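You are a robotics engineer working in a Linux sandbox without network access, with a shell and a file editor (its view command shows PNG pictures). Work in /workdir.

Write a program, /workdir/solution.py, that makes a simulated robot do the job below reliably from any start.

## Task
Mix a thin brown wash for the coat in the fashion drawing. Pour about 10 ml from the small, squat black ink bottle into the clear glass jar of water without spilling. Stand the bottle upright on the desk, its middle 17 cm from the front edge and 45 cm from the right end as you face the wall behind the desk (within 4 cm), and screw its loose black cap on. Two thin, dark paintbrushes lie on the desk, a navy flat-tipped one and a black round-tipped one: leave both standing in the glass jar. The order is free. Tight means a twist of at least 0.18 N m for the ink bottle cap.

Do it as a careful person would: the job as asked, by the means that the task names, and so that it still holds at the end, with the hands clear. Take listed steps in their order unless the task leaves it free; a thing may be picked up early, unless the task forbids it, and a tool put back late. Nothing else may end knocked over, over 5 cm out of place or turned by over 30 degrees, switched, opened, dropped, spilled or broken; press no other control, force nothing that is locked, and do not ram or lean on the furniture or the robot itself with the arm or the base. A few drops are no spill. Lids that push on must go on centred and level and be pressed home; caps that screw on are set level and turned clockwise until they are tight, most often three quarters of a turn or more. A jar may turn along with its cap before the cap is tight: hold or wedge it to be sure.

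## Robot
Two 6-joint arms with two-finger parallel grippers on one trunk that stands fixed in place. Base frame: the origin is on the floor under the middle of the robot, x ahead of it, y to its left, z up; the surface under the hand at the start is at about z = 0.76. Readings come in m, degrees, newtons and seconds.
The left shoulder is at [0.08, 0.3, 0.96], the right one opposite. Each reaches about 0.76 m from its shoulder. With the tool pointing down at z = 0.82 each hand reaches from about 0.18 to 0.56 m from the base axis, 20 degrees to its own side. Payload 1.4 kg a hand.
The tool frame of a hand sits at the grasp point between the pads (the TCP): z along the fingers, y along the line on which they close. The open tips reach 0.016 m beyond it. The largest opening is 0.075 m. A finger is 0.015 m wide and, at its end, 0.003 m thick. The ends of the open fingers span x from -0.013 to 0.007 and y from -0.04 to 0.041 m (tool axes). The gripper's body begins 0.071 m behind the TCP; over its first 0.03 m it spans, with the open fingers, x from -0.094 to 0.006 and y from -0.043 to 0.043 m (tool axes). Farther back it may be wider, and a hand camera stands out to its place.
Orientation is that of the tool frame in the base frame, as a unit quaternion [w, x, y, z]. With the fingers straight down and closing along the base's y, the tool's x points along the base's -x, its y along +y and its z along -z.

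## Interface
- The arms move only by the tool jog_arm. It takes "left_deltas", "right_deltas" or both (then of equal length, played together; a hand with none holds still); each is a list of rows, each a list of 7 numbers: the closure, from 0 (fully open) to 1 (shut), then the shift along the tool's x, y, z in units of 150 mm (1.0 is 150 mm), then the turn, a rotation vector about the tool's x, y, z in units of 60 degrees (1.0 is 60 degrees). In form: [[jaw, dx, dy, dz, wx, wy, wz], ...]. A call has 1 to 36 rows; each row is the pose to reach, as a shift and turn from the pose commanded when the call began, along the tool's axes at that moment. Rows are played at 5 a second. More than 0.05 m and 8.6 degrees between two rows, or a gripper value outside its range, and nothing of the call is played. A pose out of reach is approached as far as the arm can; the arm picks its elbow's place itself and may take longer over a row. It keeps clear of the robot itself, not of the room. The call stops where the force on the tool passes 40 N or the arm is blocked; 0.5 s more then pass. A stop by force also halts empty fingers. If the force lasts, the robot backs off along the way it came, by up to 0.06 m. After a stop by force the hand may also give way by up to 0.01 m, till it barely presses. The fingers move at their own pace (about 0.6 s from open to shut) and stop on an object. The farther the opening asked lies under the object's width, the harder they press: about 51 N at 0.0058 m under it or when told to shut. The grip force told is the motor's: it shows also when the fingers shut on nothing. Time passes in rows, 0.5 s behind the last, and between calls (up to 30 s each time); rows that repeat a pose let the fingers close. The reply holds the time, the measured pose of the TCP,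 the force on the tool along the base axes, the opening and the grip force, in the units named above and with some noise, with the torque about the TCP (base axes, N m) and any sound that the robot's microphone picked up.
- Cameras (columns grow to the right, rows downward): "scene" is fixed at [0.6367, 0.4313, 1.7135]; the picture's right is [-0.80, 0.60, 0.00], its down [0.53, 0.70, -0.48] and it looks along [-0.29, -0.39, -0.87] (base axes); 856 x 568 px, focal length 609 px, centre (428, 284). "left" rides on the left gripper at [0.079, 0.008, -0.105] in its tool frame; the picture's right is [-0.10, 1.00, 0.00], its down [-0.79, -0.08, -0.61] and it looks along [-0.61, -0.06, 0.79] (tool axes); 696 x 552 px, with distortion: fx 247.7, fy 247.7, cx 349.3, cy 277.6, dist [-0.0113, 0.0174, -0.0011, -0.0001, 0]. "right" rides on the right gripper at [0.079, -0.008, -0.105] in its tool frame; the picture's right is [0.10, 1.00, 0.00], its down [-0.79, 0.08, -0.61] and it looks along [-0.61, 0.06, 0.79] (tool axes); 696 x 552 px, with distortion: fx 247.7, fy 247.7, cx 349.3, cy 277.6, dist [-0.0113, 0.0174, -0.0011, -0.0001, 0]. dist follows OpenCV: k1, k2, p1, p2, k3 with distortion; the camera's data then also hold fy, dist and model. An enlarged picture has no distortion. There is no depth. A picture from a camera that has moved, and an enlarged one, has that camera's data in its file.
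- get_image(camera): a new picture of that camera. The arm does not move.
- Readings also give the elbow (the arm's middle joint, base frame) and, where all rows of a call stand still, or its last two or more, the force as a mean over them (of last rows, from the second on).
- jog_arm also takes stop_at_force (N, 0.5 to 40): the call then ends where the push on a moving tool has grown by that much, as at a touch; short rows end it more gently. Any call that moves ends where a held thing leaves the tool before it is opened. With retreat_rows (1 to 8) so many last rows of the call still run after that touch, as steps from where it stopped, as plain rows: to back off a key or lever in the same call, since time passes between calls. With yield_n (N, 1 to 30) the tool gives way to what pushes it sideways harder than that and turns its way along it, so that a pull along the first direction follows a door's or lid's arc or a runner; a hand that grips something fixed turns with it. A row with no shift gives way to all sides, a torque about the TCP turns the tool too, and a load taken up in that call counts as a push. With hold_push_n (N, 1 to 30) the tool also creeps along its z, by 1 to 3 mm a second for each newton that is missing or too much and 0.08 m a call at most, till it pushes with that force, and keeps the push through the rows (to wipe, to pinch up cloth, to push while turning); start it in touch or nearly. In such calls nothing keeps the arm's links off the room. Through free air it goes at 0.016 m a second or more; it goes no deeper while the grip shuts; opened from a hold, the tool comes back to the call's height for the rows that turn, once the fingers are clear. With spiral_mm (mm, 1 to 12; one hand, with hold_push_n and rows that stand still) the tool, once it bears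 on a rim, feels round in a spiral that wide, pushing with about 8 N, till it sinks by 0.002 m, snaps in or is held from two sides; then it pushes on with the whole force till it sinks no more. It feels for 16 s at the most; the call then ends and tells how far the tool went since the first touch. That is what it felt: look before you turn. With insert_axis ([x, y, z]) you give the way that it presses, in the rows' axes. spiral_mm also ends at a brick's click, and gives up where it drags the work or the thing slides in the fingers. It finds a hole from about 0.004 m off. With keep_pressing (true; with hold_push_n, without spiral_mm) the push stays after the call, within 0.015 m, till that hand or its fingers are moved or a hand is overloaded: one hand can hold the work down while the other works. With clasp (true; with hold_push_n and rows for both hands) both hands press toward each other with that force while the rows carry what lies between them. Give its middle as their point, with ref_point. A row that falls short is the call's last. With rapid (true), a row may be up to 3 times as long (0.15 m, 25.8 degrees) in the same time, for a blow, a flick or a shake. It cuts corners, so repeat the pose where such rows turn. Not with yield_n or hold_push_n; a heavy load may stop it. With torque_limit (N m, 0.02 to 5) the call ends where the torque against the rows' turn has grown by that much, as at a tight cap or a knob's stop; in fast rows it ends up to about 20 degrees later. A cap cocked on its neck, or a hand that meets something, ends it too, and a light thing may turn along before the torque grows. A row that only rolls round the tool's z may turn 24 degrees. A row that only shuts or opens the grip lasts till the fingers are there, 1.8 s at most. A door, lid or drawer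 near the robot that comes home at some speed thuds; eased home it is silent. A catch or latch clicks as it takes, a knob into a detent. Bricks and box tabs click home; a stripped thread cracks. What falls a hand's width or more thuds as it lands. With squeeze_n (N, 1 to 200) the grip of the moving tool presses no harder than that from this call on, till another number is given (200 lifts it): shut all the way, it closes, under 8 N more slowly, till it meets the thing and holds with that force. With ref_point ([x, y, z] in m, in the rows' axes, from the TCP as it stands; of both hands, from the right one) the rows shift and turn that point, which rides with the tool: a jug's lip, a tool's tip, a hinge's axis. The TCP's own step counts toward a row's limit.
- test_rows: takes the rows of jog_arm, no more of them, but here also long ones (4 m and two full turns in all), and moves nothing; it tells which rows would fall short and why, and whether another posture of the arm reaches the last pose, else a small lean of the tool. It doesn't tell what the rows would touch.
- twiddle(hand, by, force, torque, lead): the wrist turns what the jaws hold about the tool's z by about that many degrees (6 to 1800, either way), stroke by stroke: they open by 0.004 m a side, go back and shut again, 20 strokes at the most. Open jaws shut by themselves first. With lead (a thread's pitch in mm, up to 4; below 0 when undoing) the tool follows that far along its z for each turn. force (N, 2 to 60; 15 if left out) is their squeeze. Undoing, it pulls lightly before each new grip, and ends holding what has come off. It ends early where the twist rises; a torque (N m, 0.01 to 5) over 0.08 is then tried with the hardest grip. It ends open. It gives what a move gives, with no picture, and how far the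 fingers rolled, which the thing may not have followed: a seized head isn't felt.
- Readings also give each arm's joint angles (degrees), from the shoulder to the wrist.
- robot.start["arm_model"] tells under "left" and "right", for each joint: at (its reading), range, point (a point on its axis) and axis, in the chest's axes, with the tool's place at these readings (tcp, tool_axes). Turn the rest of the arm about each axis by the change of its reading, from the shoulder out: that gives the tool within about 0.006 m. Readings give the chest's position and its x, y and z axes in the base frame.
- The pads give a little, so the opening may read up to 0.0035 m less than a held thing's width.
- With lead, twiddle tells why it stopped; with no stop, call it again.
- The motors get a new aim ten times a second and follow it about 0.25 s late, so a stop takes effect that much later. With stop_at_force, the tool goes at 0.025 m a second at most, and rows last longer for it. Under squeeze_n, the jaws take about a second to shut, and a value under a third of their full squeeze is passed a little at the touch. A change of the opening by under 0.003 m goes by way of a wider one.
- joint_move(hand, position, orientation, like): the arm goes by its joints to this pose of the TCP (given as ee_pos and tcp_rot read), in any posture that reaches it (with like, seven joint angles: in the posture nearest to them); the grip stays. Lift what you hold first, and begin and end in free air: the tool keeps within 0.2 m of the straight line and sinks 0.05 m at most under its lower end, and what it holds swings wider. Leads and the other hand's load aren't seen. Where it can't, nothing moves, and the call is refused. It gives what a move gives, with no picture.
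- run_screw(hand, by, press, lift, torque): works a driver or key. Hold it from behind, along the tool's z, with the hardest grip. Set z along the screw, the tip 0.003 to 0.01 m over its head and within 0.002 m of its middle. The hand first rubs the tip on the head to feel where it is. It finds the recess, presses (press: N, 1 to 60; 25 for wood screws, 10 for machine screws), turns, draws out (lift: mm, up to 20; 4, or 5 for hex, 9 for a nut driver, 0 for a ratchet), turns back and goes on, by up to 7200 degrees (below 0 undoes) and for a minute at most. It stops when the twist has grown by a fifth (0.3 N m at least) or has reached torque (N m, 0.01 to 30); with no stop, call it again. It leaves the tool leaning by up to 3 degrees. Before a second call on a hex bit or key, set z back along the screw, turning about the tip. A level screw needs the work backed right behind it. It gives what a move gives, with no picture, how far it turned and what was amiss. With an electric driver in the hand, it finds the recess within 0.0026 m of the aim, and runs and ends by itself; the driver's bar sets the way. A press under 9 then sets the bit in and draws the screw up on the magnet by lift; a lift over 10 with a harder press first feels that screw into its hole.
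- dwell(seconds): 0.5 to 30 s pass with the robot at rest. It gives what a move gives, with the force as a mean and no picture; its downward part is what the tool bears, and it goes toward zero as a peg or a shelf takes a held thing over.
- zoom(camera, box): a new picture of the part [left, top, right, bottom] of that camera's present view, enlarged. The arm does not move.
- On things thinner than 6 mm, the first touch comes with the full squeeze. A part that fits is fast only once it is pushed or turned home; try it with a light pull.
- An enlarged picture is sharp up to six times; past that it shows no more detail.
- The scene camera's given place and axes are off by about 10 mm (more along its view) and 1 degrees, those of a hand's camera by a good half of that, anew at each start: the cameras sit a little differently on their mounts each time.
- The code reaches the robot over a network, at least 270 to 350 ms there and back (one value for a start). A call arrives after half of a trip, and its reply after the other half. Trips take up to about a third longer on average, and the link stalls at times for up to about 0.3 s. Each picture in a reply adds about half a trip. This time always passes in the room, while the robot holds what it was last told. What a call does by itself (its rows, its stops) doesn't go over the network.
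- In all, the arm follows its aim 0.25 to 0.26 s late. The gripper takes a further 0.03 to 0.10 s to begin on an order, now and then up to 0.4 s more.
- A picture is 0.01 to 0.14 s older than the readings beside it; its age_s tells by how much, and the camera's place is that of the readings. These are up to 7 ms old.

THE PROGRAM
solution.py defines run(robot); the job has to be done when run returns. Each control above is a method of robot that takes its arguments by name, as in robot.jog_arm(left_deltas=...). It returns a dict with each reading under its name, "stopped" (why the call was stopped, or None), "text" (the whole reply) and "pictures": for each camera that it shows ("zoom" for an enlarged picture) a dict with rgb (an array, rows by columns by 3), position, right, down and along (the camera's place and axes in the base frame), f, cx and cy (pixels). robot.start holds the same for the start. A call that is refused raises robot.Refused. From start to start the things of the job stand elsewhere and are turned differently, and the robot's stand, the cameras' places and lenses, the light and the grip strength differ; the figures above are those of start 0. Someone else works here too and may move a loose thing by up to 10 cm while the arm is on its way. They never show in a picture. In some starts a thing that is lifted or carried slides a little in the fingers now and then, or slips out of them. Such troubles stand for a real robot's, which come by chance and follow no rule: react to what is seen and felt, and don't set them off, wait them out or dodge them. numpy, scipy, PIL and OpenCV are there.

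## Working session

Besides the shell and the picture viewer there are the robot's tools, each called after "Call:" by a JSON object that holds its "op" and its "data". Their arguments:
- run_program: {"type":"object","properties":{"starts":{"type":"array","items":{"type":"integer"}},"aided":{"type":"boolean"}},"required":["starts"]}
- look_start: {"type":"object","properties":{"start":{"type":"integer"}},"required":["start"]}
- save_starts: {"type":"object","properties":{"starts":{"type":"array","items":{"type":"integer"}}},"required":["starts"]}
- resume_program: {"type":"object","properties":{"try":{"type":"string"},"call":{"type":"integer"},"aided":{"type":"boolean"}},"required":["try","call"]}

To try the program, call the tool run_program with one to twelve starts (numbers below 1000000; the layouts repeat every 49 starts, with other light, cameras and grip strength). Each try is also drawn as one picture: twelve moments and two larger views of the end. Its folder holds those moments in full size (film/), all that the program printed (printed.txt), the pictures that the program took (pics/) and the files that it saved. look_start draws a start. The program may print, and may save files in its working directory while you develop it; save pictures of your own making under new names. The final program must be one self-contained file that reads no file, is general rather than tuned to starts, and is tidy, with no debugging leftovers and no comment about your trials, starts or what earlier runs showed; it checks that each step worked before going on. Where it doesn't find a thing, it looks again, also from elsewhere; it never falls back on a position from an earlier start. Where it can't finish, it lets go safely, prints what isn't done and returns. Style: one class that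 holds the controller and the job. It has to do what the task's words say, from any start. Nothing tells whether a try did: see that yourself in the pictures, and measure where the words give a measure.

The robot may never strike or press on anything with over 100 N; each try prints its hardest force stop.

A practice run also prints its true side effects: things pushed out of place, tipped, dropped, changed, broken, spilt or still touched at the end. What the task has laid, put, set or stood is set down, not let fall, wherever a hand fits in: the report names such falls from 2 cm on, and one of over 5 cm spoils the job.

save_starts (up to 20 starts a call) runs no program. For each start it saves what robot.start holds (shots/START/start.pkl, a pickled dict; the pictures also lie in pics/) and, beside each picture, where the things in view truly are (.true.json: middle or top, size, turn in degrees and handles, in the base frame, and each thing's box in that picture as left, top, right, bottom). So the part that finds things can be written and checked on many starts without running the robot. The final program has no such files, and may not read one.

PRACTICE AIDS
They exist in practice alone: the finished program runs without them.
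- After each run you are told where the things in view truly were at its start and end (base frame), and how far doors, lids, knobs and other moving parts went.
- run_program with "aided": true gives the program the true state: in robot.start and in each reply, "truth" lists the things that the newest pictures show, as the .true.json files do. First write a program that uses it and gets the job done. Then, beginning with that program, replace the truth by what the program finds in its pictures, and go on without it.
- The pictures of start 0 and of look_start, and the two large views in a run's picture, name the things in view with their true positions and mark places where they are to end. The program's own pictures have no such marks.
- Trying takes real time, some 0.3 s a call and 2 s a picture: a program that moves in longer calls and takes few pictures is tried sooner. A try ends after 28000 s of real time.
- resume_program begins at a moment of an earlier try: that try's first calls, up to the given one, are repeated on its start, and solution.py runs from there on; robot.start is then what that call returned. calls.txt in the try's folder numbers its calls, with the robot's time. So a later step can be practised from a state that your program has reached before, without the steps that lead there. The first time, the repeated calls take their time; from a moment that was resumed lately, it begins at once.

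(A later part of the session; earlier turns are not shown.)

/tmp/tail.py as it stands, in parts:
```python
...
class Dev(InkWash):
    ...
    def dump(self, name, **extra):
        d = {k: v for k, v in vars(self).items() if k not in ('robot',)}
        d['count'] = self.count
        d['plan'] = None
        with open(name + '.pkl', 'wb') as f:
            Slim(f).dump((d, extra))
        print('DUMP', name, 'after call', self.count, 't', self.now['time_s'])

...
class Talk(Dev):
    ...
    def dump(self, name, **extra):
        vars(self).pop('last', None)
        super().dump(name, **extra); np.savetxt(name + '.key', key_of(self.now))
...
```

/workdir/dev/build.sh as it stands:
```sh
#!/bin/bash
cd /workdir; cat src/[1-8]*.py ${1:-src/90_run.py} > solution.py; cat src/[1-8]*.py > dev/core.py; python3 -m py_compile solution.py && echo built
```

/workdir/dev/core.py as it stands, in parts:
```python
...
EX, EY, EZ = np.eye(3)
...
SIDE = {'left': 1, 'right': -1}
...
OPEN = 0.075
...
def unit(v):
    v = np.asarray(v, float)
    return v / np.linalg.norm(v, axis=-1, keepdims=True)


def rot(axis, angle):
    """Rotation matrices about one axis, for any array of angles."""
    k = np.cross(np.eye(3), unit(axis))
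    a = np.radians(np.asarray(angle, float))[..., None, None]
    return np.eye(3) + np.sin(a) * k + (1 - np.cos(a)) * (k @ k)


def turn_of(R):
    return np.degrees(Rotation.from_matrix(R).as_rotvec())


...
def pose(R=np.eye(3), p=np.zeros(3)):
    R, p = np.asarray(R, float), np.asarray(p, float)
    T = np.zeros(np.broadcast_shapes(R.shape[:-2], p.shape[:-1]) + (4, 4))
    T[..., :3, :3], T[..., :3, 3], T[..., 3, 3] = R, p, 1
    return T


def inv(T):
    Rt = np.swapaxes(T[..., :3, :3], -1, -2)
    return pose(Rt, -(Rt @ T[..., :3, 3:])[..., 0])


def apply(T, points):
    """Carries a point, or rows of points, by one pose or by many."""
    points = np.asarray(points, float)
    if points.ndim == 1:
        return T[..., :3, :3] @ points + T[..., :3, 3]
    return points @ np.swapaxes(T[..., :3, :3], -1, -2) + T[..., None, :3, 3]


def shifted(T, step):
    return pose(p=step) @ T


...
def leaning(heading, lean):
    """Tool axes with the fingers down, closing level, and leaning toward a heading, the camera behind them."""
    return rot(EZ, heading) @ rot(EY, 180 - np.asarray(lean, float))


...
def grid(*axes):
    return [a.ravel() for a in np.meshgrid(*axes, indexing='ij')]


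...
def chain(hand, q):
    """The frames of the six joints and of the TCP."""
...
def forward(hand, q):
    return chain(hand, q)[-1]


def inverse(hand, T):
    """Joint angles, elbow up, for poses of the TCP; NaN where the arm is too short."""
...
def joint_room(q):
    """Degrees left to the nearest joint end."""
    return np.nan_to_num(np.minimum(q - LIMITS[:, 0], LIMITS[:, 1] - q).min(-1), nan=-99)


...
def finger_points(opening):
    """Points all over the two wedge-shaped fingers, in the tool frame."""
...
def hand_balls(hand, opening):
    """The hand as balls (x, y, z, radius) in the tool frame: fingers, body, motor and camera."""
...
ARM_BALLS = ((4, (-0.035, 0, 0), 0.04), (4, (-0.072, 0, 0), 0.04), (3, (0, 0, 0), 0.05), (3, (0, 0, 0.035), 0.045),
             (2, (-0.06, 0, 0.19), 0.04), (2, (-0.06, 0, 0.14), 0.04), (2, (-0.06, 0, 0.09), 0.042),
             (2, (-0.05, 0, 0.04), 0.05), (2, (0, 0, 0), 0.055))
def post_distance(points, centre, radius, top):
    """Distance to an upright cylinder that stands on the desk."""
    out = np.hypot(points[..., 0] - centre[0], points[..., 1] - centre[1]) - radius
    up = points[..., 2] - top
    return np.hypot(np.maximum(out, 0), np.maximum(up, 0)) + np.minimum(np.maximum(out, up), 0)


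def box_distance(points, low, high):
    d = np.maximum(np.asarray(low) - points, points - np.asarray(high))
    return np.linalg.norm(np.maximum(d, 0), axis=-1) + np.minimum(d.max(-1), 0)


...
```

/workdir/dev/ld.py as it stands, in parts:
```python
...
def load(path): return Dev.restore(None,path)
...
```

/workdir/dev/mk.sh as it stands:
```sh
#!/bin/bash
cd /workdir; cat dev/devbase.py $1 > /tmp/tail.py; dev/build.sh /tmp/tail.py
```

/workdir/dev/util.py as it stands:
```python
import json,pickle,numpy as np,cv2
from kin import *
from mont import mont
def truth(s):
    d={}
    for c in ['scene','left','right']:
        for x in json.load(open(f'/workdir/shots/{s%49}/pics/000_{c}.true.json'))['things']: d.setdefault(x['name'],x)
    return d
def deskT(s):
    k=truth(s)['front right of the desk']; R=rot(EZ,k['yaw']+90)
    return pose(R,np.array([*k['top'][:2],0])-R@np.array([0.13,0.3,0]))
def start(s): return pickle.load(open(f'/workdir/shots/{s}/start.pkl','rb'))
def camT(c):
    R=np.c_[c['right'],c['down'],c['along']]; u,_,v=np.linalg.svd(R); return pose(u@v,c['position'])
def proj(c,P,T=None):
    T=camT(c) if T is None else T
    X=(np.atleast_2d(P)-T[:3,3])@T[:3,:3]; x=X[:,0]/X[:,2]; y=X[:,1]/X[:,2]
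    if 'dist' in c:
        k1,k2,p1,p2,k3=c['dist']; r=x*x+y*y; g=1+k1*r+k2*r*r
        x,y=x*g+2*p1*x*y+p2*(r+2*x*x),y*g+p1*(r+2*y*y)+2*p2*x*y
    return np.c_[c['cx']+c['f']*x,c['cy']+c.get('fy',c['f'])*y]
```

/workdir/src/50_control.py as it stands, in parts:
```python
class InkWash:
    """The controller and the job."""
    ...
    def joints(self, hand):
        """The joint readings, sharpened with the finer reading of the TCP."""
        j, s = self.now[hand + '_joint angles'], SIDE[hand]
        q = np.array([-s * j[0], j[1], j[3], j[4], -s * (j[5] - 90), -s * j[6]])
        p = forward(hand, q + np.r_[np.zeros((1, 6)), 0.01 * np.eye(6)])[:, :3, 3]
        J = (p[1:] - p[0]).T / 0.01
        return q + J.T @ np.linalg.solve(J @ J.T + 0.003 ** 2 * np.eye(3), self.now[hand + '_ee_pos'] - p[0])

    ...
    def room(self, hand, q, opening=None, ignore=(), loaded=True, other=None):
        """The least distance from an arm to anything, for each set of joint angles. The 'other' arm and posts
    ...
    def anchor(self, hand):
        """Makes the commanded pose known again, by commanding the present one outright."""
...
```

```bash
cd /workdir; cat dev/ld.py | head -40; cat > dev/t36.py <<'EOF'
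from ld import *
import glob, sys, core
np.set_printoptions(precision=3, suppress=True, linewidth=200)
def loadj(f):
    d, ex = pickle.load(open(f, 'rb')); j = InkWash.__new__(InkWash); vars(j).update(d); return j
for s in sys.argv[1:]:
    for f in sorted(glob.glob(f'/workdir/runs/029_start{s}/trouble*.pkl')):
        j = loadj(f); print(f)
        for h in SIDE:
            if j.adrift[h]:
                q = j.joints(h); c = j.command[h]
                print(' ', h, 'q', q.round(1), 'cmd-q', (c - q).round(1), 'tcp', forward(h, q)[:3, 3], 'dp', ((forward(h, c) - forward(h, q))[:3, 3] * 1000).round(1), 'room', j.room(h, q), 'F', j.now[h + '_force'], 'slack', j.press[h])
        print('   ', [l for l in j.now['text'].split('\n') if not any(l.startswith(k) for k in ('left_', 'right_', 'chest', 'time'))])
EOF
cd dev; ../dev/build.sh; python t36.py 72 81 96 74 59 50 2>&1 | cut -c1-420
```

```text
import sys,pickle; sys.path.insert(0,'/workdir/dev')
import numpy as np, cv2
from util import start,deskT,truth,mont
from core import *
np.set_printoptions(precision=2,suppress=True,linewidth=200)
exec(open('/workdir/dev/devbase.py').read())
def load(path): return Dev.restore(None,path)
def qs(r,hand):
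    j,s=r[hand+'_joint angles'],SIDE[hand]
    return np.array([-s*j[0],j[1],j[3],j[4],-s*(j[5]-90),-s*j[6]])
SURVEYS={0:'007',9:'007',2:'012',15:'012',19:'012',24:'012',32:'012',35:'012',43:'012',47:'012'}
def survey(s): return load(f'/workdir/runs/{SURVEYS[s]}_start{s}/survey.pkl')
def crop(v,c,half,size=240,marks=None):
    uv=project(v,c); k=size/2/(v.f*half/max((c-v.T[:3,3])@v.T[:3,2],0.02))
    M=np.array([[k,0,size/2-k*uv[0]],[0,k,size/2-k*uv[1]]]); im=cv2.warpAffine(v.rgb[...,::-1].copy(),M,(size,size),flags=cv2.INTER_CUBIC)
    if marks is not None:
        for p in marks: cv2.circle(im,tuple(int(x) for x in np.clip((p-uv)*k+size/2,-99,9999)),1,(0,255,0),-1)
    return im
def seeing(views,c,n=5):
    return sorted([v for v in views if np.all((project(v,c)>20)&(project(v,c)<np.array(v.rgb.shape[1::-1])-20)) and sample(v.clear,project(v,c[None]))[0]>0.5],key=lambda v:np.linalg.norm(v.T[:3,3]-c)/v.f)[:n]
def gauge(s,ex):
    E,ok=find_desk([ex['whole']]+ex['tiles']+ex['views']); return shifted(E,E[:3,:3]@(0,0.0025,0))@inv(deskT(s))
_truth=truth
def truth(s):
    t=_truth(s); D=deskT(s); yaw=turn_of(D[:3,:3])[2]
    for n,c,a in (('ink bottle cap',(0.414,0.642,0.766),-90),('navy flat brush',(0.069,0.67,0.763),-90),('black round brush',(0.23,0.87,0.763),90),
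                  ('navy fine liner',(0.406,0.61,0.765),-48),('charcoal pencil',(0.428,0.568,0.764),-37)):
        t.setdefault(n,dict(centre=apply(D,np.array(c)),yaw=a+yaw))
    return t
def fatten(v):
    for k,x in vars(make_view(dict(rgb=v.rgb,f=v.f,cx=0,cy=0),v.T)).items():
        if k not in ('centre','dist','clear','hand','T'): setattr(v,k,x)
def gauge(s,ex):
    E,ok=find_desk([ex['whole']]+ex['tiles']+ex['views']); return E@inv(deskT(s))
built
/workdir/runs/029_start72/trouble276.pkl
    ["right joints allow a turn about the tool's z of: [0.0, 0.0]"]
/workdir/runs/029_start72/trouble351.pkl
    ["right joints allow a turn about the tool's z of: [240.0, 0.0]"]
/workdir/runs/029_start72/trouble411.pkl
  right q [  66.2   38.2   93.6   50.2  -12.3 -112.2] cmd-q [ 0.7  2.5  2.  -4.1  0.2  0.5] tcp [0.231 0.077 0.803] dp [ -4.9  -0.7 -24.4] room [0.013] F [-0.1, 0.0, 1.4] slack 0.0
    ["right hand out of reach, approached as far as the arm can: row 5 (row 5: the arm would meet the robot's body; short by 0.006 m and 0.0 degrees)", "right joints allow a turn about the tool's z of: [0.0, 0.0]"]
/workdir/runs/029_start81/trouble073.pkl
  right q [-62.8   2.  142.4  39.6  -7.5  79.5] cmd-q [ 70.8  -6.2 -12.4  24.8   1.9 -40.8] tcp [ 0.207 -0.446  0.827] dp [  4.2 210.7  74. ] room [0.023] F [-0.6, -1.8, -2.1] slack 0.0
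    ["right hand out of reach, approached as far as the arm can: row 5 (row 5: the arm would meet the robot's body; short by 0.01 m and 5.0 degrees)", "right joints allow a turn about the tool's z of: [0.0, -210.0]"]
/workdir/runs/029_start81/trouble077.pkl
  right q [-31.6  -0.1 134.9  53.2   4.7 -37.6] cmd-q [  0.4  13.8  -2.5 -12.    2.7 -17. ] tcp [ 0.182 -0.423  0.864] dp [ 31.8 -37.1 -46.1] room [0.022] F [-0.4, 0.6, -1.6] slack 0.0
    ["right hand out of reach, approached as far as the arm can: row 15 (row 15: the arm would meet the robot's body; short by 0.001 m and 3.0 degrees)", "right joints allow a turn about the tool's z of: [50.0, 0.0]"]
/workdir/runs/029_start81/trouble131.pkl
  right q [-52.2  12.6 134.4  40.6  -4.7  43.5] cmd-q [ 0.   4.6  2.  -5.6 -0.5  0.3] tcp [ 0.216 -0.429  0.814] dp [ -1.6   4.9 -23.9] room [0.006] F [0.5, 0.8, 3.0] slack 0.0
    ["right hand out of reach, approached as far as the arm can: row 5 (row 5: the arm would meet the robot's body; short by 0.008 m and 0.0 degrees)", "right joints allow a turn about the tool's z of: [20.0, 0.0]"]
/workdir/runs/029_start81/trouble176.pkl
  right q [-52.7  12.4 134.1  41.7  -4.9  43.8] cmd-q [ 0.7  4.7  2.4 -6.6 -0.4  0.2] tcp [ 0.215 -0.43   0.817] dp [  0.2   5.6 -26.3] room [0.007] F [-0.8, -0.9, 3.2] slack 0.0
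    ["right hand out of reach, approached as far as the arm can: row 5 (row 5: the arm would meet the robot's body; short by 0.01 m and 0.0 degrees)", "right joints allow a turn about the tool's z of: [10.0, 0.0]"]
/workdir/runs/029_start81/trouble223.pkl
  right q [-52.5  12.3 133.8  42.4  -4.9  43.6] cmd-q [ 0.4  5.2  2.8 -7.3 -0.3  0.3] tcp [ 0.215 -0.428  0.818] dp [ -1.5   5.9 -29.5] room [0.007] F [-0.4, -0.8, 2.5] slack 0.0
    ["right hand out of reach, approached as far as the arm can: row 5 (row 5: the arm would meet the robot's body; short by 0.012 m and 0.0 degrees)", "right joints allow a turn about the tool's z of: [10.0, 0.0]"]
/workdir/runs/029_start96/trouble280.pkl
    ["left joints allow a turn about the tool's z of: [120.0, -120.0]"]
/workdir/runs/029_start96/trouble363.pkl
  right q [  73.5   41.9   83.4   44.8    8.9 -103.1] cmd-q [-1.1  6.   1.7 -6.8 -0.3 -1.5] tcp [0.261 0.142 0.838] dp [  8.2  -1.5 -51.4] room [0.027] F [-0.1, -0.2, 0.9] slack 0.0
    ["right hand out of reach, approached as far as the arm can: row 3 (row 3: the arm would meet the robot's body; short by 0.011 m and 0.0 degrees)", "right joints allow a turn about the tool's z of: [230.0, -10.0]"]
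/workdir/runs/029_start96/trouble422.pkl
  right q [  73.3   42.6   82.9   45.8    8.8 -103.7] cmd-q [-0.7  5.4  2.2 -7.9  0.2 -0.4] tcp [0.262 0.139 0.833] dp [  6.9   1.4 -47.6] room [0.029] F [-1.5, -4.2, 1.7] slack 0.0
    ["right hand out of reach, approached as far as the arm can: row 2 (row 2: the arm would meet the robot's body; short by 0.004 m and 0.0 degrees)", "right joints allow a turn about the tool's z of: [230.0, -10.0]"]
/workdir/runs/029_start74/trouble259.pkl
  right q [  67.    26.2  111.2   42.2   -0.9 -113. ] cmd-q [ 0.1  5.4  2.4 -6.9  0.4 -0.2] tcp [0.238 0.021 0.816] dp [ -0.5  -2.3 -39.2] room [0.006] F [-0.4, -0.2, 2.8] slack 0.0
    ["right hand out of reach, approached as far as the arm can: row 4 (row 4: the arm would meet the robot's body; short by 0.012 m and 0.0 degrees)", "right joints allow a turn about the tool's z of: [0.0, 0.0]"]
/workdir/runs/029_start74/trouble317.pkl
  right q [  66.9   26.3  111.2   42.2   -1.  -113. ] cmd-q [ 0.2  4.8  2.7 -6.9  0.5  0.3] tcp [0.238 0.021 0.816] dp [ -1.3  -3.1 -36.8] room [0.006] F [-0.7, 0.4, 1.2] slack 0.0
    ["right hand out of reach, approached as far as the arm can: row 4 (row 4: the arm would meet the robot's body; short by 0.01 m and 0.0 degrees)", "right joints allow a turn about the tool's z of: [0.0, 0.0]"]
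/workdir/runs/029_start74/trouble376.pkl
  right q [  67.    25.9  111.6   42.4   -0.9 -113.1] cmd-q [-0.3  5.9  1.7 -7.   0.4  1.1] tcp [0.237 0.019 0.816] dp [  3.1  -1.1 -39.2] room [0.005] F [-0.1, 0.2, 2.0] slack 0.0
    ["right hand out of reach, approached as far as the arm can: row 4 (row 4: the arm would meet the robot's body; short by 0.012 m and 0.0 degrees)", "right joints allow a turn about the tool's z of: [0.0, 0.0]"]
/workdir/runs/029_start59/trouble253.pkl
  right q [  70.1   46.1   78.1   53.4   -0.  -108.2] cmd-q [ 0.4  3.9  1.8 -4.3  0.5  0.5] tcp [0.259 0.128 0.815] dp [ -2.7  -3.  -36.1] room [0.025] F [-0.3, -0.4, 1.4] slack 0.0
    ["right hand out of reach, approached as far as the arm can: row 4 (row 4: the arm would meet the robot's body; short by 0.006 m and 0.0 degrees)", "right joints allow a turn about the tool's z of: [0.0, 0.0]"]
/workdir/runs/029_start50/trouble161.pkl
  left q [-11.1  84.8  19.8  50.5  30.8  41.7] cmd-q [ 0.1 -3.8  5.  -4.4 -0.3  0.2] tcp [0.64  0.125 0.756] dp [11.   0.2 15.9] room [-1.] F [0.7, -0.1, -0.1] slack 0.0
    ["left joints allow a turn about the tool's z of: [70.0, 0.0]"]
```

```bash
cd /workdir; cat > dev/e10.py <<'EOF'

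def run(robot):
    job = Dev(robot); rng = np.random.default_rng(1); out = []
    hand = 'right'; job.anchor(hand); q0 = job.joints(hand); T0 = forward(hand, q0)
    while len(out) < 260:
        p = rng.uniform((0.14, -0.62, 0.77), (0.3, 0.2, 0.98))
        R = leaning(rng.uniform(-180, 180), rng.uniform(-10, 45)) @ rot(EZ, rng.choice([0, 0, rng.uniform(-180, 180)]))
        T = pose(R, p); way = unit([rng.uniform(0, 1), rng.uniform(-0.2, 0.2), rng.uniform(0, 1)])
        poses = np.array([shifted(T, way * d) for d in np.linspace(0.13, 0, 27)])
        q = inverse(hand, poses)
        if joint_room(q).min() < 3: continue
        room = job.room(hand, q, ignore=('desk', 'other')) if False else None
        lead = forward(hand, np.linspace(q0, q[0], 9)[1:-1])
        steps = inv(T0) @ np.r_[lead, poses]
        rows = np.c_[np.zeros(len(steps)), steps[:, :3, 3] / 0.15, turn_of(steps[:, :3, :3]) / 60]
        try: r = robot.test_rows(right_deltas=rows.tolist())
        except robot.Refused as e: print('refused', e); out.append(None); continue
        if len(out) < 6: print({k: v for k, v in r.items()})
        out.append((np.r_[np.linspace(q0, q[0], 9)[1:-1], q], r['text']))
    pickle.dump(out, open('probe.pkl', 'wb'))
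EOF
dev/mk.sh dev/e10.py
```

```text
built
```

Call:
{"op": "run_program", "data": {"starts": [0], "aided": true}}

```text
start 0: the program ran to its end; ended at 101 s after 261 calls; force stops 0; side effects: none; picture: runs/030_start0/film.png
truly, at the start (base frame, m): ink bottle middle [0.444, -0.205, 0.784], turned -120.0 degrees; jar of clean water middle [0.431, 0.038, 0.814], turned -74.0 degrees; front right of the desk top [0.38, -0.25, 0.76], turned -90.0 degrees; navy flat brush middle [0.319, 0.12, 0.763], turned -90.0 degrees; black round brush middle [0.48, 0.32, 0.763], turned 90.0 degrees; green sketching pencil middle [0.555, -0.214, 0.764], turned 7.0 degrees; eraser middle [0.55, -0.4, 0.766], turned -70.0 degrees; blunt red pencil middle [0.587, -0.225, 0.764], turned 6.0 degrees; cap of the burnt sienna tube middle [0.593, 0.519, 0.772], turned -90.0 degrees; hair dryer middle [0.735, -0.321, 0.787], turned -91.0 degrees; coat study middle [0.695, 0.288, 0.76], its own corners [[0.548, 0.395, 0.76], [0.545, 0.185, 0.76], [0.842, 0.181, 0.76], [0.845, 0.391, 0.76]], 100% lying open; ink bottle cap middle [0.664, 0.092, 0.766], turned -90.0 degrees; hair dryer's key middle [0.749, -0.366, 0.804], slid to -0.0 (shut 0.0, open 0.002); navy fine liner middle [0.656, 0.06, 0.765], turned -48.0 degrees; long yellow brush middle [0.656, 0.044, 0.765], turned 132.0 degrees; green paint palette middle [0.705, 0.502, 0.762], turned -91.0 degrees
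truly, at the end (base frame, m): ink bottle middle [0.444, -0.205, 0.784], turned -120.0 degrees; jar of clean water middle [0.431, 0.038, 0.814], turned -74.0 degrees; front right of the desk top [0.38, -0.25, 0.76], turned -90.0 degrees; navy flat brush middle [0.319, 0.12, 0.763], turned -90.0 degrees; black round brush middle [0.48, 0.32, 0.763], turned 90.0 degrees; green sketching pencil middle [0.555, -0.214, 0.764], turned 7.0 degrees; eraser middle [0.55, -0.4, 0.766], turned -70.0 degrees; blunt red pencil middle [0.587, -0.225, 0.764], turned 6.0 degrees; cap of the burnt sienna tube middle [0.593, 0.519, 0.772], turned -90.0 degrees; hair dryer middle [0.735, -0.321, 0.787], turned -91.0 degrees; coat study middle [0.695, 0.288, 0.76], its own corners [[0.548, 0.395, 0.76], [0.545, 0.185, 0.76], [0.842, 0.181, 0.76], [0.845, 0.391, 0.76]], 100% lying open; ink bottle cap middle [0.664, 0.092, 0.766], turned -90.0 degrees; hair dryer's key middle [0.749, -0.366, 0.804], slid to -0.0 (shut 0.0, open 0.002); navy fine liner middle [0.656, 0.06, 0.765], turned -48.0 degrees; long yellow brush middle [0.656, 0.044, 0.765], turned 132.0 degrees; green paint palette middle [0.705, 0.502, 0.762], turned -91.0 degrees
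truly, parts that move: hair dryer's key slides from 0 (shut) to 2 (open) mm: -0 at the start, -0 to -0 on the way, -0 at the end
ntre': [0.444, -0.205, 0.784], 'size': [0.046, 0.045, 0.048], 'yaw': -120.0, 'tilt': 0, 'foot_top_z': [0.76, 0.808]}, {'name': 'jar of clean water', 'centre': [0.431, 0.038, 0.814], 'size': [0.08, 0.08, 0.108], 'yaw': -74.0, 'tilt': 0, 'foot_top_z': [0.76, 0.868]}, {'name': 'front right of the desk', 'top': [0.38, -0.25, 0.76], 'size': [0.4, 0.2], 'yaw': -90.0}, {'name': 'navy flat brush', 'centre': [0.319, 0.12, 0.763], 'size': [0.006, 0.005, 0.201], 'yaw': -90.0, 'tilt': 90, 'foot_top_z': [0.759, 0.766]}, {'name': 'black round brush', 'centre': [0.48, 0.32, 0.763], 'size': [0.005, 0.005, 0.16], 'yaw': 90.0, 'tilt': 90, 'foot_top_z': [0.76, 0.765]}, {'name': 'green sketching pencil', 'centre': [0.555, -0.214, 0.764], 'size': [0.009, 0.007, 0.17], 'yaw': 7.0, 'tilt': 90, 'foot_top_z': [0.76, 0.767]}, {'name': 'eraser', 'centre': [0.55, -0.4, 0.766], 'size': [0.062, 0.022, 0.012], 'yaw': -70.0, 'tilt': 0, 'foot_top_z': [0.76, 0.772]}, {'name': 'blunt red pencil', 'centre': [0.587, -0.225, 0.764], 'size': [0.009, 0.007, 0.15], 'yaw': 6.0, 'tilt': 90, 'foot_top_z': [0.76, 0.767]}, {'name': 'cap of the burnt sienna tube', 'centre': [0.593, 0.519, 0.772], 'size': [0.017, 0.016, 0.014], 'yaw': -90.0, 'tilt': 0, 'foot_top_z': [0.765, 0.778]}, {'name': 'hair dryer', 'centre': [0.735, -0.321, 0.787], 'size': [0.164, 0.175, 0.076], 'yaw': -91.0, 'tilt': 9, 'foot_top_z': [0.733, 0.841]}, {'name': 'coat study', 'centre': [0.695, 0.288, 0.76], 'corners': [[0.842, 0.181, 0.76], [0.845, 0.391, 0.76], [0.548, 0.395, 0.76], [0.545, 0.185, 0.76]], 'top_z': 0.76, 'own_corners': [[0.548, 0.395, 0.76], [0.545, 0.185, 0.76], [0.842, 0.181, 0.76], [0.845, 0.391, 0.76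]], 'lies_open': 1.0}, {'name': 'ink bottle cap', 'centre': [0.664, 0.092, 0.766], 'size': [0.027, 0.026, 0.012], 'yaw': -90.0, 'tilt': 180, 'foot_top_z': [0.76, 0.772]}, {'name': "hair dryer's key", 'centre': [0.749, -0.366, 0.804], 'handles': [[0.749, -0.366, 0.806]], 'moves': 'slides', 'axis': [-0.15, -0.04, -0.99], 'now': -0.0, 'shut_open': [0.0, 0.002]}, {'name': 'navy fine liner', 'centre': [0.656, 0.06, 0.765], 'size': [0.009, 0.009, 0.134], 'yaw': -48.0, 'tilt': 90, 'foot_top_z': [0.76, 0.769]}, {'name': 'long yellow brush', 'centre': [0.656, 0.044, 0.765], 'size': [0.017, 0.011, 0.283], 'yaw': 132.0, 'tilt': 90, 'foot_top_z': [0.759, 0.772]}, {'name': 'green paint palette', 'centre': [0.705, 0.502, 0.762], 'size': [0.217, 0.308, 0.005], 'yaw': -91.0, 'tilt': 0, 'foot_top_z': [0.76, 0.765]}], 'pictures': {}}
```

```bash
cd /workdir; cut -c1-500 runs/030_start0/printed.txt | head -3; python - <<'EOF'
import pickle, re, collections
o = pickle.load(open('runs/030_start0/probe.pkl','rb'))
c = collections.Counter(re.sub(r'[-\d.]+', 'N', x[1].split('\n')[0])[:170] for x in o if x)
for k, v in c.most_common(12): print(v, k)
for x in o[:12]: print(x[1][:330].replace('\n', ' | '))
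EOF
```

```text
{'stopped': None, 'text': 'every row is in reach', 'every row is in reach': '', 'truth': [{'name': 'ink bottle', 'centre': [0.444, -0.205, 0.784], 'size': [0.046, 0.045, 0.048], 'yaw': -120.0, 'tilt': 0, 'foot_top_z': [0.76, 0.808]}, {'name': 'jar of clean water', 'centre': [0.431, 0.038, 0.814], 'size': [0.08, 0.08, 0.108], 'yaw': -74.0, 'tilt': 0, 'foot_top_z': [0.76, 0.868]}, {'name': 'front right of the desk', 'top': [0.38, -0.25, 0.76], 'size': [0.4, 0.2], 'yaw': -90.0}, {'name': 'navy flat
{'stopped': None, 'text': "right hand would fall short: row 24, 25, 26, 27, 28, 29, 30, 31, 32, 33, 34 (row 24: the arm would meet the robot's body; short by 0.007 m and 0.0 degrees; no clear posture reaches the last pose from here)", 'right hand would fall short': "row 24, 25, 26, 27, 28, 29, 30, 31, 32, 33, 34 (row 24: the arm would meet the robot's body; short by 0.007 m and 0.0 degrees; no clear posture reaches the last pose from here)", 'truth': [{'name': 'ink bottle', 'centre': [0.444, -0.
{'stopped': None, 'text': "right hand would fall short: row 33, 34 (row 33: the arm would meet the robot's body; short by 0.004 m and 0.0 degrees; no clear posture reaches the last pose from here; it does with the tool turned by [-11.0, 10.0, -1.0] degrees about the base axes)", 'right hand would fall short': "row 33, 34 (row 33: the arm would meet the robot's body; short by 0.004 m and 0.0 degrees; no clear posture reaches the last pose from here; it does with the tool turned by [-11.0, 10.0, -
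174 every row is in reach
9 right hand would fall short: row N, N, N, N, N, N, N (row N: the arm would meet the robot's body; short by N m and N degrees; no clear posture reaches the last pose from 
6 right hand would fall short: row N, N, N, N, N, N, N, N, N, N (row N: the arm would meet the robot's body; short by N m and N degrees; no clear posture reaches the last p
6 right hand would fall short: row N, N, N (row N: the arm would meet the robot's body; short by N m and N degrees; no clear posture reaches the last pose from here; it doe
6 right hand would fall short: row N, N, N, N, N (row N: the arm would meet the robot's body; short by N m and N degrees; no clear posture reaches the last pose from here; 
6 right hand would fall short: row N, N, N, N, N, N, N, N, N, N, N, N, N, N (row N: the arm would meet the robot's body; short by N m and N degrees; no clear posture reache
5 right hand would fall short: row N, N, N, N, N, N, N, N, N, N, N (row N: the arm would meet the robot's body; short by N m and N degrees; no clear posture reaches the las
5 right hand would fall short: row N, N, N, N (row N: the arm would meet the robot's body; short by N m and N degrees; no clear posture reaches the last pose from here; it 
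5 right hand would fall short: row N (row N: the arm would meet the robot's body; short by N m and N degrees; no clear posture reaches the last pose from here; it does with
5 right hand would fall short: row N, N, N, N, N, N, N, N, N, N, N, N, N, N, N, N, N (row N: the arm would meet the robot's body; short by N m and N degrees; no clear postu
4 right hand would fall short: row N, N, N, N, N, N (row N: the arm would meet the robot's body; short by N m and N degrees; no clear posture reaches the last pose from her
4 right hand would fall short: row N, N, N, N, N, N, N, N, N (row N: the arm would meet the robot's body; short by N m and N degrees; no clear posture reaches the last pose
every row is in reach
right hand would fall short: row 24, 25, 26, 27, 28, 29, 30, 31, 32, 33, 34 (row 24: the arm would meet the robot's body; short by 0.007 m and 0.0 degrees; no clear posture reaches the last pose from here)
right hand would fall short: row 33, 34 (row 33: the arm would meet the robot's body; short by 0.004 m and 0.0 degrees; no clear posture reaches the last pose from here; it does with the tool turned by [-11.0, 10.0, -1.0] degrees about the base axes)
every row is in reach
every row is in reach
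every row is in reach
right hand would fall short: row 28, 29, 30, 31, 32, 33, 34 (row 28: the arm would meet the robot's body; short by 0.007 m and 0.0 degrees; no clear posture reaches the last pose from here; it does with the tool turned by [9.0, 29.0, -3.0] degrees about the base axes)
every row is in reach
right hand would fall short: row 24, 25, 26, 27, 28, 29, 30, 31, 32, 33, 34 (row 24: the arm would meet the robot's body; short by 0.006 m and 0.0 degrees; no clear posture reaches the last pose from here)
every row is in reach
every row is in reach
every row is in reach
```

```bash
cd /workdir; dev/build.sh; cat > dev/t37.py <<'EOF'
from ld import *
import re
o = pickle.load(open('/workdir/runs/030_start0/probe.pkl','rb'))
edge, free = [], []
for x in o:
    if not x: continue
    q, text = x
    m = re.search(r"\(row (\d+): the arm would meet the robot's body; short by ([\d.]+) m", text)
    if not m:
        if 'every row' in text: free += list(q[7:])
        continue
    k = int(m[1]) - 1
    if k < 9: continue
    back = float(m[2]) / 0.005
    f = k - back; i = int(np.floor(f)); e = q[i] + (q[i + 1] - q[i]) * (f - i)
    edge.append(e); free += list(q[7:i + 1])
edge, free = np.array(edge), np.array(free)
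pickle.dump((edge, free), open('/tmp/edge.pkl', 'wb'))
h = 'right'; B = hand_balls(h, OPEN); nf = len(finger_points(0))
names = ['finger'] * nf + ['body'] * 20 + ['slide'] * 10 + ['motor'] * 4 + ['stalk'] * 6 + ['cam'] * 2 + ['arm%d' % i for i in range(9)]
def parts(q):
    fr = chain(h, q); p = np.concatenate([apply(fr[-1], B[:, :3]), np.stack([apply(fr[l], c) for l, c, _ in ARM_BALLS], -2)], -2)
    return p, np.r_[B[:, 3], [r for _, _, r in ARM_BALLS]]
if __name__ == '__main__':
  print(len(edge), len(free))
  rows = []
  for q in edge:
    p, r = parts(q); d = box_distance(p, (-0.11, -0.41, 0.82), (0.125, 0.41, 0.9)) - r; k = d.argmin()
    c = post_distance(p, (0, 0), 0.04, 2.0) - r
    rows.append((d[k], names[k], p[k].round(3), c.min().round(3), q.round()))
  for r in sorted(rows, key=lambda r: r[0]): print('%.3f' % r[0], *r[1:])
  p, r = parts(free); d = (box_distance(p, (-0.11, -0.41, 0.82), (0.125, 0.41, 0.9)) - r).min(1); print(np.percentile(d, [0, 0.5, 1, 2, 5]) * 1000)
EOF
cd dev; sed -i 's/precision=2/precision=3/' ld.py; python t37.py
```

```text
built
84 6193
-0.043 cam [ 0.088 -0.013  0.873] 0.032 [ 73.  15. 124.  29.  43.  73.]
-0.041 cam [ 0.092 -0.026  0.875] 0.038 [ 64.  18. 127.  27.  25.  73.]
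-0.031 cam [ 0.068 -0.047  0.885] 0.02 [ 68.  15. 130.  25.  22.  63.]
-0.025 cam [ 0.113 -0.131  0.892] 0.116 [ 46. -14. 151.  48.  36.  99.]
-0.024 cam [ 0.105 -0.222  0.892] 0.183 [ 30. -40. 163.  28.  35.  46.]
-0.024 cam [ 0.118 -0.322  0.88 ] 0.183 [-29. -15. 163.   8. -12.   6.]
-0.022 slide [0.113 0.002 0.884] 0.062 [ 73.  30. 103.  54.  12. -77.]
-0.019 finger [ 0.102 -0.134  0.881] 0.075 [  68.    1.  138.   36.    8. -103.]
-0.019 finger [ 0.106 -0.079  0.877] 0.04 [ 79. -21. 158.   3.  11. -84.]
-0.018 cam [ 0.106 -0.358  0.898] 0.137 [-45. -26. 161.  13.  -2.  -3.]
-0.017 cam [ 0.125 -0.186  0.873] 0.163 [ 37. -22. 160.  20.  40.  57.]
-0.014 cam [0.098 0.052 0.903] 0.054 [68. 42. 92. 43.  2. 56.]
-0.010 finger [ 0.115 -0.397  0.879] 0.129 [-48. -28. 148.  54.  15.  69.]
-0.009 cam [0.057 0.022 0.908] 0.004 [ 82.  20. 111.  22.  32.  47.]
-0.008 finger [ 0.117 -0.166  0.883] 0.104 [ 51. -22. 145.  50. -15. -65.]
-0.008 slide [0.127 0.117 0.902] 0.064 [ 71.  41.  82.  57.  -0. -52.]
-0.007 slide [0.128 0.095 0.887] 0.057 [ 73.  45.  78.  58.   1. -80.]
-0.007 finger [ 0.118 -0.123  0.881] 0.056 [ 69.   1. 130.  55.   6. -40.]
-0.000 slide [ 0.115 -0.059  0.91 ] 0.079 [ 62.  12. 124.  50.   1. -65.]
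0.001 finger [ 0.121 -0.187  0.901] 0.102 [ 61. -14. 145.  53.   4. -96.]
0.003 finger [ 0.126 -0.357  0.903] 0.149 [-33. -29. 149.  59.   4.  75.]
0.004 finger [ 0.129 -0.401  0.891] 0.176 [-47. -14. 146.  49.  -6.  72.]
0.006 finger [ 0.131 -0.286  0.901] 0.216 [ 12. -19. 146.  59.   5. -38.]
0.006 finger [ 0.131 -0.364  0.898] 0.173 [-23. -23. 146.  64.  21. 109.]
0.007 slide [0.142 0.181 0.874] 0.015 [ 82.  43.  82.  48.  40. -19.]
0.008 cam [ 0.084 -0.156  0.924] 0.103 [ 61.  -7. 144.  23.  12.  29.]
0.008 finger [0.133 0.164 0.898] 0.057 [ 73.  38.  77.  47. -14. -36.]
0.009 cam [ 0.15  -0.177  0.874] 0.175 [ 28. -17. 155.  48.  43.  99.]
0.009 slide [ 0.144 -0.381  0.9  ] 0.193 [-16. -14. 153.  42.   6.  91.]
0.009 finger [ 0.134 -0.369  0.867] 0.302 [-30.  23. 124.  71.   3.  27.]
0.009 slide [0.144 0.018 0.878] 0.095 [ 65.  29. 107.  46.   3. -65.]
0.009 finger [ 0.133 -0.26   0.903] 0.19 [ 34. -29. 149.  61.  11. -69.]
0.010 finger [ 0.134 -0.164  0.903] 0.12 [ 49. -22. 145.  49.  -1. -53.]
0.012 cam [ 0.12  -0.438  0.874] 0.166 [-44. -17. 158.  12. -33. -47.]
0.013 finger [0.138 0.083 0.904] 0.085 [ 69.  19. 112.  15. -12. -16.]
0.014 slide [0.149 0.124 0.905] 0.068 [71. 36. 88. 34. -3. -7.]
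0.015 finger [ 0.137 -0.349  0.908] 0.184 [-13. -31. 150.  52.  26.  72.]
0.015 finger [0.135 0.017 0.912] 0.084 [ 62.  22. 111.  38. -19. -65.]
0.016 finger [ 0.131 -0.28   0.914] 0.224 [ 18. -30. 150.  59.   6. -95.]
0.016 slide [0.15  0.026 0.906] 0.102 [ 61.  17. 120.  39.  -3. -34.]
0.019 finger [0.143 0.115 0.905] 0.03 [73. 31. 87. 57. 14. 42.]
0.020 slide [ 0.155 -0.188  0.902] 0.144 [ 42.  -4. 142.  40.  -2. -40.]
0.020 slide [ 0.155 -0.148  0.895] 0.111 [ 30. -12. 158.   7. -34.  80.]
0.021 cam [0.163 0.083 0.872] 0.101 [63. 41. 90. 35. 24. 60.]
0.022 finger [ 0.142 -0.226  0.913] 0.125 [ 28. -20. 144.  56.   9.  87.]
0.022 slide [ 0.153 -0.421  0.908] 0.2 [-55.  -7. 141.  40. -14. -67.]
0.023 slide [ 0.158 -0.139  0.892] 0.109 [ 38.  -6. 148.  28.  -6. 103.]
0.024 finger [0.143 0.012 0.915] 0.102 [ 62.  20. 108.  47.   1.   9.]
0.024 finger [0.148 0.103 0.907] 0.106 [ 62.  27. 115.   6. -28. -37.]
0.024 slide [ 0.159 -0.383  0.903] 0.188 [-42. -11. 146.  40.  -9. -63.]
0.024 finger [ 0.144 -0.266  0.915] 0.193 [ -4. -33. 139.  75.  -1.  88.]
0.026 finger [ 0.147 -0.033  0.914] 0.067 [ 62.  19. 109.  52.   5.  99.]
0.026 slide [ 0.161 -0.06   0.878] 0.121 [ 46.  14. 136.  22. -17. -66.]
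0.027 slide [0.162 0.116 0.872] 0.086 [ 66.  43.  86.  45.  -3. -59.]
0.027 slide [ 0.162 -0.286  0.882] 0.207 [  2. -16. 155.  36. -20. -75.]
0.028 cam [0.17  0.078 0.868] 0.109 [60. 43. 90. 39. 21. 68.]
0.029 slide [0.164 0.046 0.882] 0.119 [ 58.  22. 124.  16. -14. -40.]
0.029 slide [ 0.164 -0.17   0.896] 0.186 [ 33.  -3. 143.  40.  -0.  -6.]
0.029 finger [ 0.154 -0.064  0.865] 0.127 [ 50.  22. 124.  34. -15. -90.]
0.029 cam [ 0.171 -0.041  0.869] 0.112 [ 62.  22. 122.   1.  12.  17.]
0.030 slide [ 0.165 -0.352  0.877] 0.224 [ -6.   4. 147.  43.  -3.  91.]
0.030 motor [0.173 0.149 0.895] 0.041 [ 77.  38. 100.  18.  35. -79.]
0.031 slide [ 0.166 -0.194  0.891] 0.133 [ 28.   2. 142.  42.  -1.  87.]
0.032 cam [ 0.174 -0.152  0.843] 0.168 [ 41.   5. 151.  -8.  28.  36.]
0.033 slide [ 0.168 -0.358  0.9  ] 0.295 [-43.  17. 136.  55. -27.  39.]
0.035 cam [ 0.176 -0.04   0.816] 0.119 [ 59.  27. 131. -20.  13.  23.]
0.035 slide [0.17  0.128 0.861] 0.083 [ 67.  35. 105.   0. -12. -14.]
0.035 slide [ 0.17  -0.338  0.86 ] 0.203 [ -8. -10. 157.  24.  23.  68.]
0.035 cam [ 0.177 -0.246  0.866] 0.214 [ 10.   3. 153.  -5. -18.  11.]
0.036 slide [ 0.171 -0.354  0.851] 0.286 [-36.  16. 143.  37. -28.  26.]
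0.037 slide [ 0.171 -0.422  0.857] 0.244 [-57.   3. 147.  25. -32. -81.]
0.038 slide [ 0.171 -0.349  0.911] 0.207 [-26.  -6. 143.  46.   3. -43.]
0.044 cam [ 0.138 -0.321  0.959] 0.229 [-16.   3. 141.  43.  -1.   6.]
0.047 finger [ 0.169 -0.378  0.804] 0.307 [-25.  26. 131.  47.  12. -33.]
0.051 cam [ 0.129 -0.254  0.968] 0.179 [ 35. -18. 144.  37.   0.   0.]
0.053 cam [ 0.137 -0.325  0.968] 0.178 [-22. -20. 144.  37.   3.   9.]
0.053 finger [ 0.177 -0.403  0.909] 0.171 [-25. -22. 135.  60.  -0.  -3.]
0.054 cam [ 0.054 -0.367  0.97 ] 0.061 [-52. -56. 149.  52. -30. -35.]
0.059 cam [ 0.136 -0.333  0.974] 0.187 [-14. -21. 143.  39.  -0.  -0.]
0.060 finger [ 0.15  -0.407  0.955] 0.133 [-31. -47. 135.  66.   4.   8.]
0.066 cam [ 0.124 -0.268  0.983] 0.205 [ -2. -31. 145.  45.  10.  25.]
0.075 finger [ 0.187 -0.38   0.943] 0.13 [-32. -48. 140.  57.  -8.  16.]
0.101 finger [ 0.205 -0.415  0.961] 0.173 [-18. -48. 139.  51.  12.  16.]
0.115 cam [ 0.088 -0.302  1.031] 0.214 [ -3. -48. 136.  56.   5.   7.]
[-42.206 -21.389 -14.412  -6.068  10.599]
```

```bash
cd /workdir/dev; cat > t38.py <<'EOF'
from ld import *
edge, free = pickle.load(open('/tmp/edge.pkl', 'rb')); h = 'right'
free = free[::2]
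E, F = forward(h, edge), forward(h, free)
box = lambda p, lo=(-0.11, -0.41, 0.82), hi=(0.125, 0.41, 0.9): box_distance(p, lo, hi)
# the largest ball around each tool point that stays clear in all free poses
P = np.stack(grid(np.arange(-0.12, 0.101, 0.01), np.arange(-0.08, 0.081, 0.02), np.arange(-0.22, 0.03, 0.01)), -1)
r = np.min([box(apply(T, P)) for T in np.r_[F, E]], 0)
de = np.array([box(apply(T, P)) - r for T in E])
left = np.ones(len(E), bool)
for _ in range(8):
    n = ((de < 0.006) & left[:, None] & (r > 0)).sum(0); k = n.argmax(); print(P[k], 'r %.3f' % r[k], n[k]); left &= de[:, k] >= 0.006
print(left.sum()); print(np.c_[edge[left].round(), E[left, :3, 3], np.where(r > 0, de, 9)[left].min(1)])
EOF
python t38.py
```

```text
[-0.01  0.08 -0.03] r 0.003 8
[-0.01 -0.08 -0.03] r 0.007 7
[ 0.02  0.06 -0.15] r 0.037 7
[-0.03 -0.06 -0.1 ] r 0.042 5
[-0.09  0.06 -0.08] r 0.001 4
[ 0.01 -0.02 -0.19] r 0.069 4
[-0.03  0.08 -0.03] r 0.001 3
[ 0.03 -0.02 -0.02] r 0.030 3
43
[[  10.       3.     153.      -5.     -18.      11.       0.303   -0.198    0.799    0.018]
 [  71.      41.      82.      57.      -0.     -52.       0.224    0.073    0.839    0.013]
 [ -55.      -7.     141.      40.     -14.     -67.       0.182   -0.474    0.847    0.012]
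 [  35.     -18.     144.      37.       0.       0.       0.224   -0.183    0.876    0.038]
 [  60.      43.      90.      39.      21.      68.       0.297    0.07     0.788    0.014]
 [ -16.       3.     141.      43.      -1.       6.       0.207   -0.335    0.826    0.01 ]
 [ -25.     -22.     135.      60.      -0.      -3.       0.198   -0.367    0.919    0.008]
 [ -31.     -47.     135.      66.       4.       8.       0.174   -0.375    0.972    0.023]
 [  61.      -7.     144.      23.      12.      29.       0.195   -0.089    0.848    0.   ]
 [ -14.     -21.     143.      39.      -0.      -0.       0.259   -0.35     0.888    0.058]
 [ -42.     -11.     146.      40.      -9.     -63.       0.19    -0.432    0.841    0.009]
 [  65.      29.     107.      46.       3.     -65.       0.248   -0.017    0.82     0.01 ]
 [  46.      14.     136.      22.     -17.     -66.       0.239   -0.096    0.79     0.031]
 [  77.      38.     100.      18.      35.     -79.       0.294    0.119    0.859    0.   ]
 [  33.      -3.     143.      40.      -0.      -6.       0.2     -0.215    0.832    0.015]
 [  42.      -4.     142.      40.      -2.     -40.       0.213   -0.193    0.839    0.003]
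 [  62.      20.     108.      47.       1.       9.       0.201   -0.019    0.862    0.009]
 [  34.     -29.     149.      61.      11.     -69.       0.195   -0.296    0.891    0.009]
 [ -26.      -6.     143.      46.       3.     -43.       0.183   -0.406    0.848    0.004]
 [  50.      22.     124.      34.     -15.     -90.       0.256   -0.065    0.788    0.032]
 [ -32.     -48.     140.      57.      -8.      16.       0.212   -0.353    0.965    0.042]
 [  -3.     -48.     136.      56.       5.       7.       0.23    -0.318    0.983    0.061]
 [ -25.      26.     131.      47.      12.     -33.       0.182   -0.419    0.798    0.009]
 [   2.     -16.     155.      36.     -20.     -75.       0.223   -0.277    0.823    0.011]
 [  68.       1.     138.      36.       8.    -103.       0.214   -0.085    0.844    0.   ]
 [ -36.      16.     143.      37.     -28.      26.       0.227   -0.302    0.814    0.   ]
 [ -52.     -56.     149.      52.     -30.     -35.       0.202   -0.381    0.944    0.017]
 [  63.      41.      90.      35.      24.      60.       0.296    0.087    0.803    0.014]
 [  62.      22.     111.      38.     -19.     -65.       0.212    0.023    0.838    0.012]
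 [  30.     -40.     163.      28.      35.      46.       0.245   -0.272    0.865    0.017]
 [  62.      22.     122.       1.      12.      17.       0.277    0.055    0.823    0.   ]
 [ -45.     -26.     161.      13.      -2.      -3.       0.212   -0.449    0.841    0.011]
 [  73.      31.      87.      57.      14.      42.       0.186    0.069    0.877    0.   ]
 [  28.       2.     142.      42.      -1.      87.       0.208   -0.166    0.823    0.009]
 [  18.     -30.     150.      59.       6.     -95.       0.208   -0.315    0.882    0.007]
 [  66.      43.      86.      45.      -3.     -59.       0.26     0.084    0.804    0.028]
 [  58.      22.     124.      16.     -14.     -40.       0.231   -0.003    0.79     0.015]
 [  -6.       4.     147.      43.      -3.      91.       0.217   -0.265    0.807    0.008]
 [  -2.     -31.     145.      45.      10.      25.       0.242   -0.319    0.904    0.043]
 [  -4.     -33.     139.      75.      -1.      88.       0.185   -0.26     0.931    0.018]
 [  62.      27.     115.       6.     -28.     -37.       0.213    0.108    0.822    0.008]
 [ -18.     -48.     139.      51.      12.      16.       0.226   -0.38     0.977    0.056]
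 [ -22.     -20.     144.      37.       3.       9.       0.249   -0.378    0.881    0.047]]
```

```bash
cd /workdir/dev; export OMP_NUM_THREADS=1; cat > t38.py <<'EOF'
from ld import *
edge, free = pickle.load(open('/tmp/edge.pkl', 'rb')); h = 'right'
E = forward(h, edge); F = forward(h, free[::3])
rng = np.random.default_rng(int(sys.argv[1])); K = int(sys.argv[2])
def dist(x, T):
    B = x[7:].reshape(K, 4); p = apply(T, B[:, :3])
    d = box_distance(p, (-0.11, -x[0], x[1]), (x[2], x[0], x[3]))
    d = np.minimum(d, post_distance(p, (0.06, -0.3), x[4], x[5])); d = np.minimum(d, post_distance(p, (0, 0), x[6], 2))
    return (d - B[:, 3]).min(-1)
x0 = np.r_[0.41, 0.82, 0.125, 0.9, 0.05, 1.0, 0.04]
def f(x): return np.r_[dist(x, E), 0.5 * np.minimum(dist(x, F), 0), 0.02 * (x[:7] - x0)] * 1000
res = []
for _ in range(6):
    B = np.c_[rng.uniform((-0.08, -0.04, -0.18), (0.05, 0.04, 0), (K, 3)), np.full(K, 0.04)]
    r = least_squares(f, np.r_[x0, B.ravel()], loss='soft_l1', f_scale=3, max_nfev=40, x_scale=0.01); res.append((r.cost, r.x))
c, x = min(res, key=lambda r: r[0]); print([round(r[0]) for r in res]); print(x[:7]); print(x[7:].reshape(K, 4)); print(np.sort(dist(x, E) * 1000).round()); print(np.sort(dist(x, F))[:10])
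EOF
(python t38.py 0 3 & python t38.py 1 5; wait)
```

```text
[1339, 1044, 1610, 932, 2233, 1039]
[0.438 0.836 0.162 0.841 0.052 0.996 0.04 ]
[[-0.011 -0.002 -0.011  0.05 ]
 [ 0.084 -0.01  -0.116  0.029]
 [-0.041  0.002 -0.076  0.078]]
[-16. -14. -13. -13. -12. -12. -11. -11. -11. -10.  -9.  -8.  -6.  -6.  -6.  -5.  -4.  -3.  -3.  -3.  -3.  -3.  -2.  -2.  -2.  -2.  -2.  -1.  -1.  -1.  -1.  -1.  -1.  -1.  -1.  -1.  -0.  -0.   0.
   0.   0.   0.   1.   1.   1.   1.   1.   1.   1.   2.   2.   2.   2.   2.   3.   3.   3.   4.   4.   4.   4.   5.   5.   5.   5.   6.   6.   6.   6.   6.   7.   7.   7.   8.   8.   9.  10.  10.
  11.  11.  12.  13.  13.  14.]
[-0.012 -0.011 -0.011 -0.009 -0.008 -0.008 -0.008 -0.008 -0.007 -0.005]
[998, 1792, 499, 566, 560, 842]
[0.498 0.774 0.156 0.853 0.058 1.008 0.038]
[[ 0.089 -0.005 -0.121  0.019]
 [-0.003  0.036  0.001  0.023]
 [-0.077  0.042 -0.062  0.031]
 [-0.035  0.061 -0.028  0.013]
 [-0.007 -0.05   0.009  0.016]]
[-15. -13.  -9.  -7.  -6.  -5.  -3.  -3.  -3.  -3.  -3.  -3.  -3.  -3.  -2.  -2.  -2.  -2.  -2.  -1.  -1.  -1.  -1.  -1.  -1.  -1.  -1.  -1.  -1.  -1.  -1.  -1.  -1.  -0.  -0.  -0.  -0.  -0.  -0.
  -0.  -0.   0.   0.   0.   1.   1.   1.   1.   1.   1.   1.   1.   1.   1.   1.   1.   1.   2.   2.   2.   2.   2.   2.   2.   2.   2.   2.   3.   3.   3.   3.   4.   4.   4.   4.   5.   7.   8.
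   9.  10.  13.  14.  14.  16.]
[-0.012 -0.01  -0.007 -0.007 -0.006 -0.005 -0.005 -0.005 -0.005 -0.003]
```

```bash
cd /workdir/dev; export OMP_NUM_THREADS=1; cat > t39.py <<'EOF'
from t37 import *
pe, r = parts(edge); pf, _ = parts(free[::2])
def dist(x, p):
    d = box_distance(p, (-0.11, -x[0], x[1]), (x[2], x[0], x[3])) - x[7]
    n = len(ARM_BALLS)
    d[..., :-n] = np.minimum(d[..., :-n], post_distance(p[..., :-n, :], (0.06, -0.3), x[4], x[5]) - x[7]); d = np.minimum(d, post_distance(p, (0, 0), x[6], 2) - x[7])
    return d - r
x0 = np.r_[0.41, 0.78, 0.125, 0.85, 0.04, 0.98, 0.04, 0.025]
def f(x): return np.r_[dist(x, pe).min(-1), 0.5 * np.minimum(dist(x, pf).min(-1), 0), 0.02 * (x - x0)] * 1000
s = least_squares(f, x0, loss='soft_l1', f_scale=2, max_nfev=40, x_scale=0.01); x = s.x
print(s.cost, x); d = dist(x, pe)
for k in np.argsort(d.min(-1)):
    if abs(d[k].min()) > 0.005: print('%.3f' % d[k].min(), names[d[k].argmin()], pe[k, d[k].argmin()], edge[k].round())
print(np.sort(dist(x, pf).min(-1))[:10], np.median(np.abs(d.min(-1))))
EOF
python t39.py
```

```text
283.9917579067136 [0.431 0.78  0.157 0.854 0.053 1.007 0.038 0.006]
-0.014 cam [ 0.118 -0.322  0.88 ] [-29. -15. 163.   8. -12.   6.]
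-0.012 cam [ 0.104 -0.301  1.018] [-18. -48. 139.  51.  12.  16.]
-0.008 cam [ 0.054 -0.367  0.97 ] [-52. -56. 149.  52. -30. -35.]
-0.006 cam [ 0.174 -0.152  0.843] [ 41.   5. 151.  -8.  28.  36.]
0.006 cam [ 0.137 -0.325  0.968] [-22. -20. 144.  37.   3.   9.]
0.007 cam [ 0.139 -0.323  0.974] [-14. -21. 143.  39.  -0.  -0.]
0.007 cam [ 0.129 -0.254  0.968] [ 35. -18. 144.  37.   0.   0.]
0.014 cam [ 0.065 -0.301  1.044] [-31. -47. 135.  66.   4.   8.]
0.015 cam [ 0.105 -0.222  0.892] [ 30. -40. 163.  28.  35.  46.]
[-0.014 -0.007 -0.006 -0.005 -0.004 -0.004 -0.003 -0.003 -0.002 -0.001] 0.0015088585156694625
```

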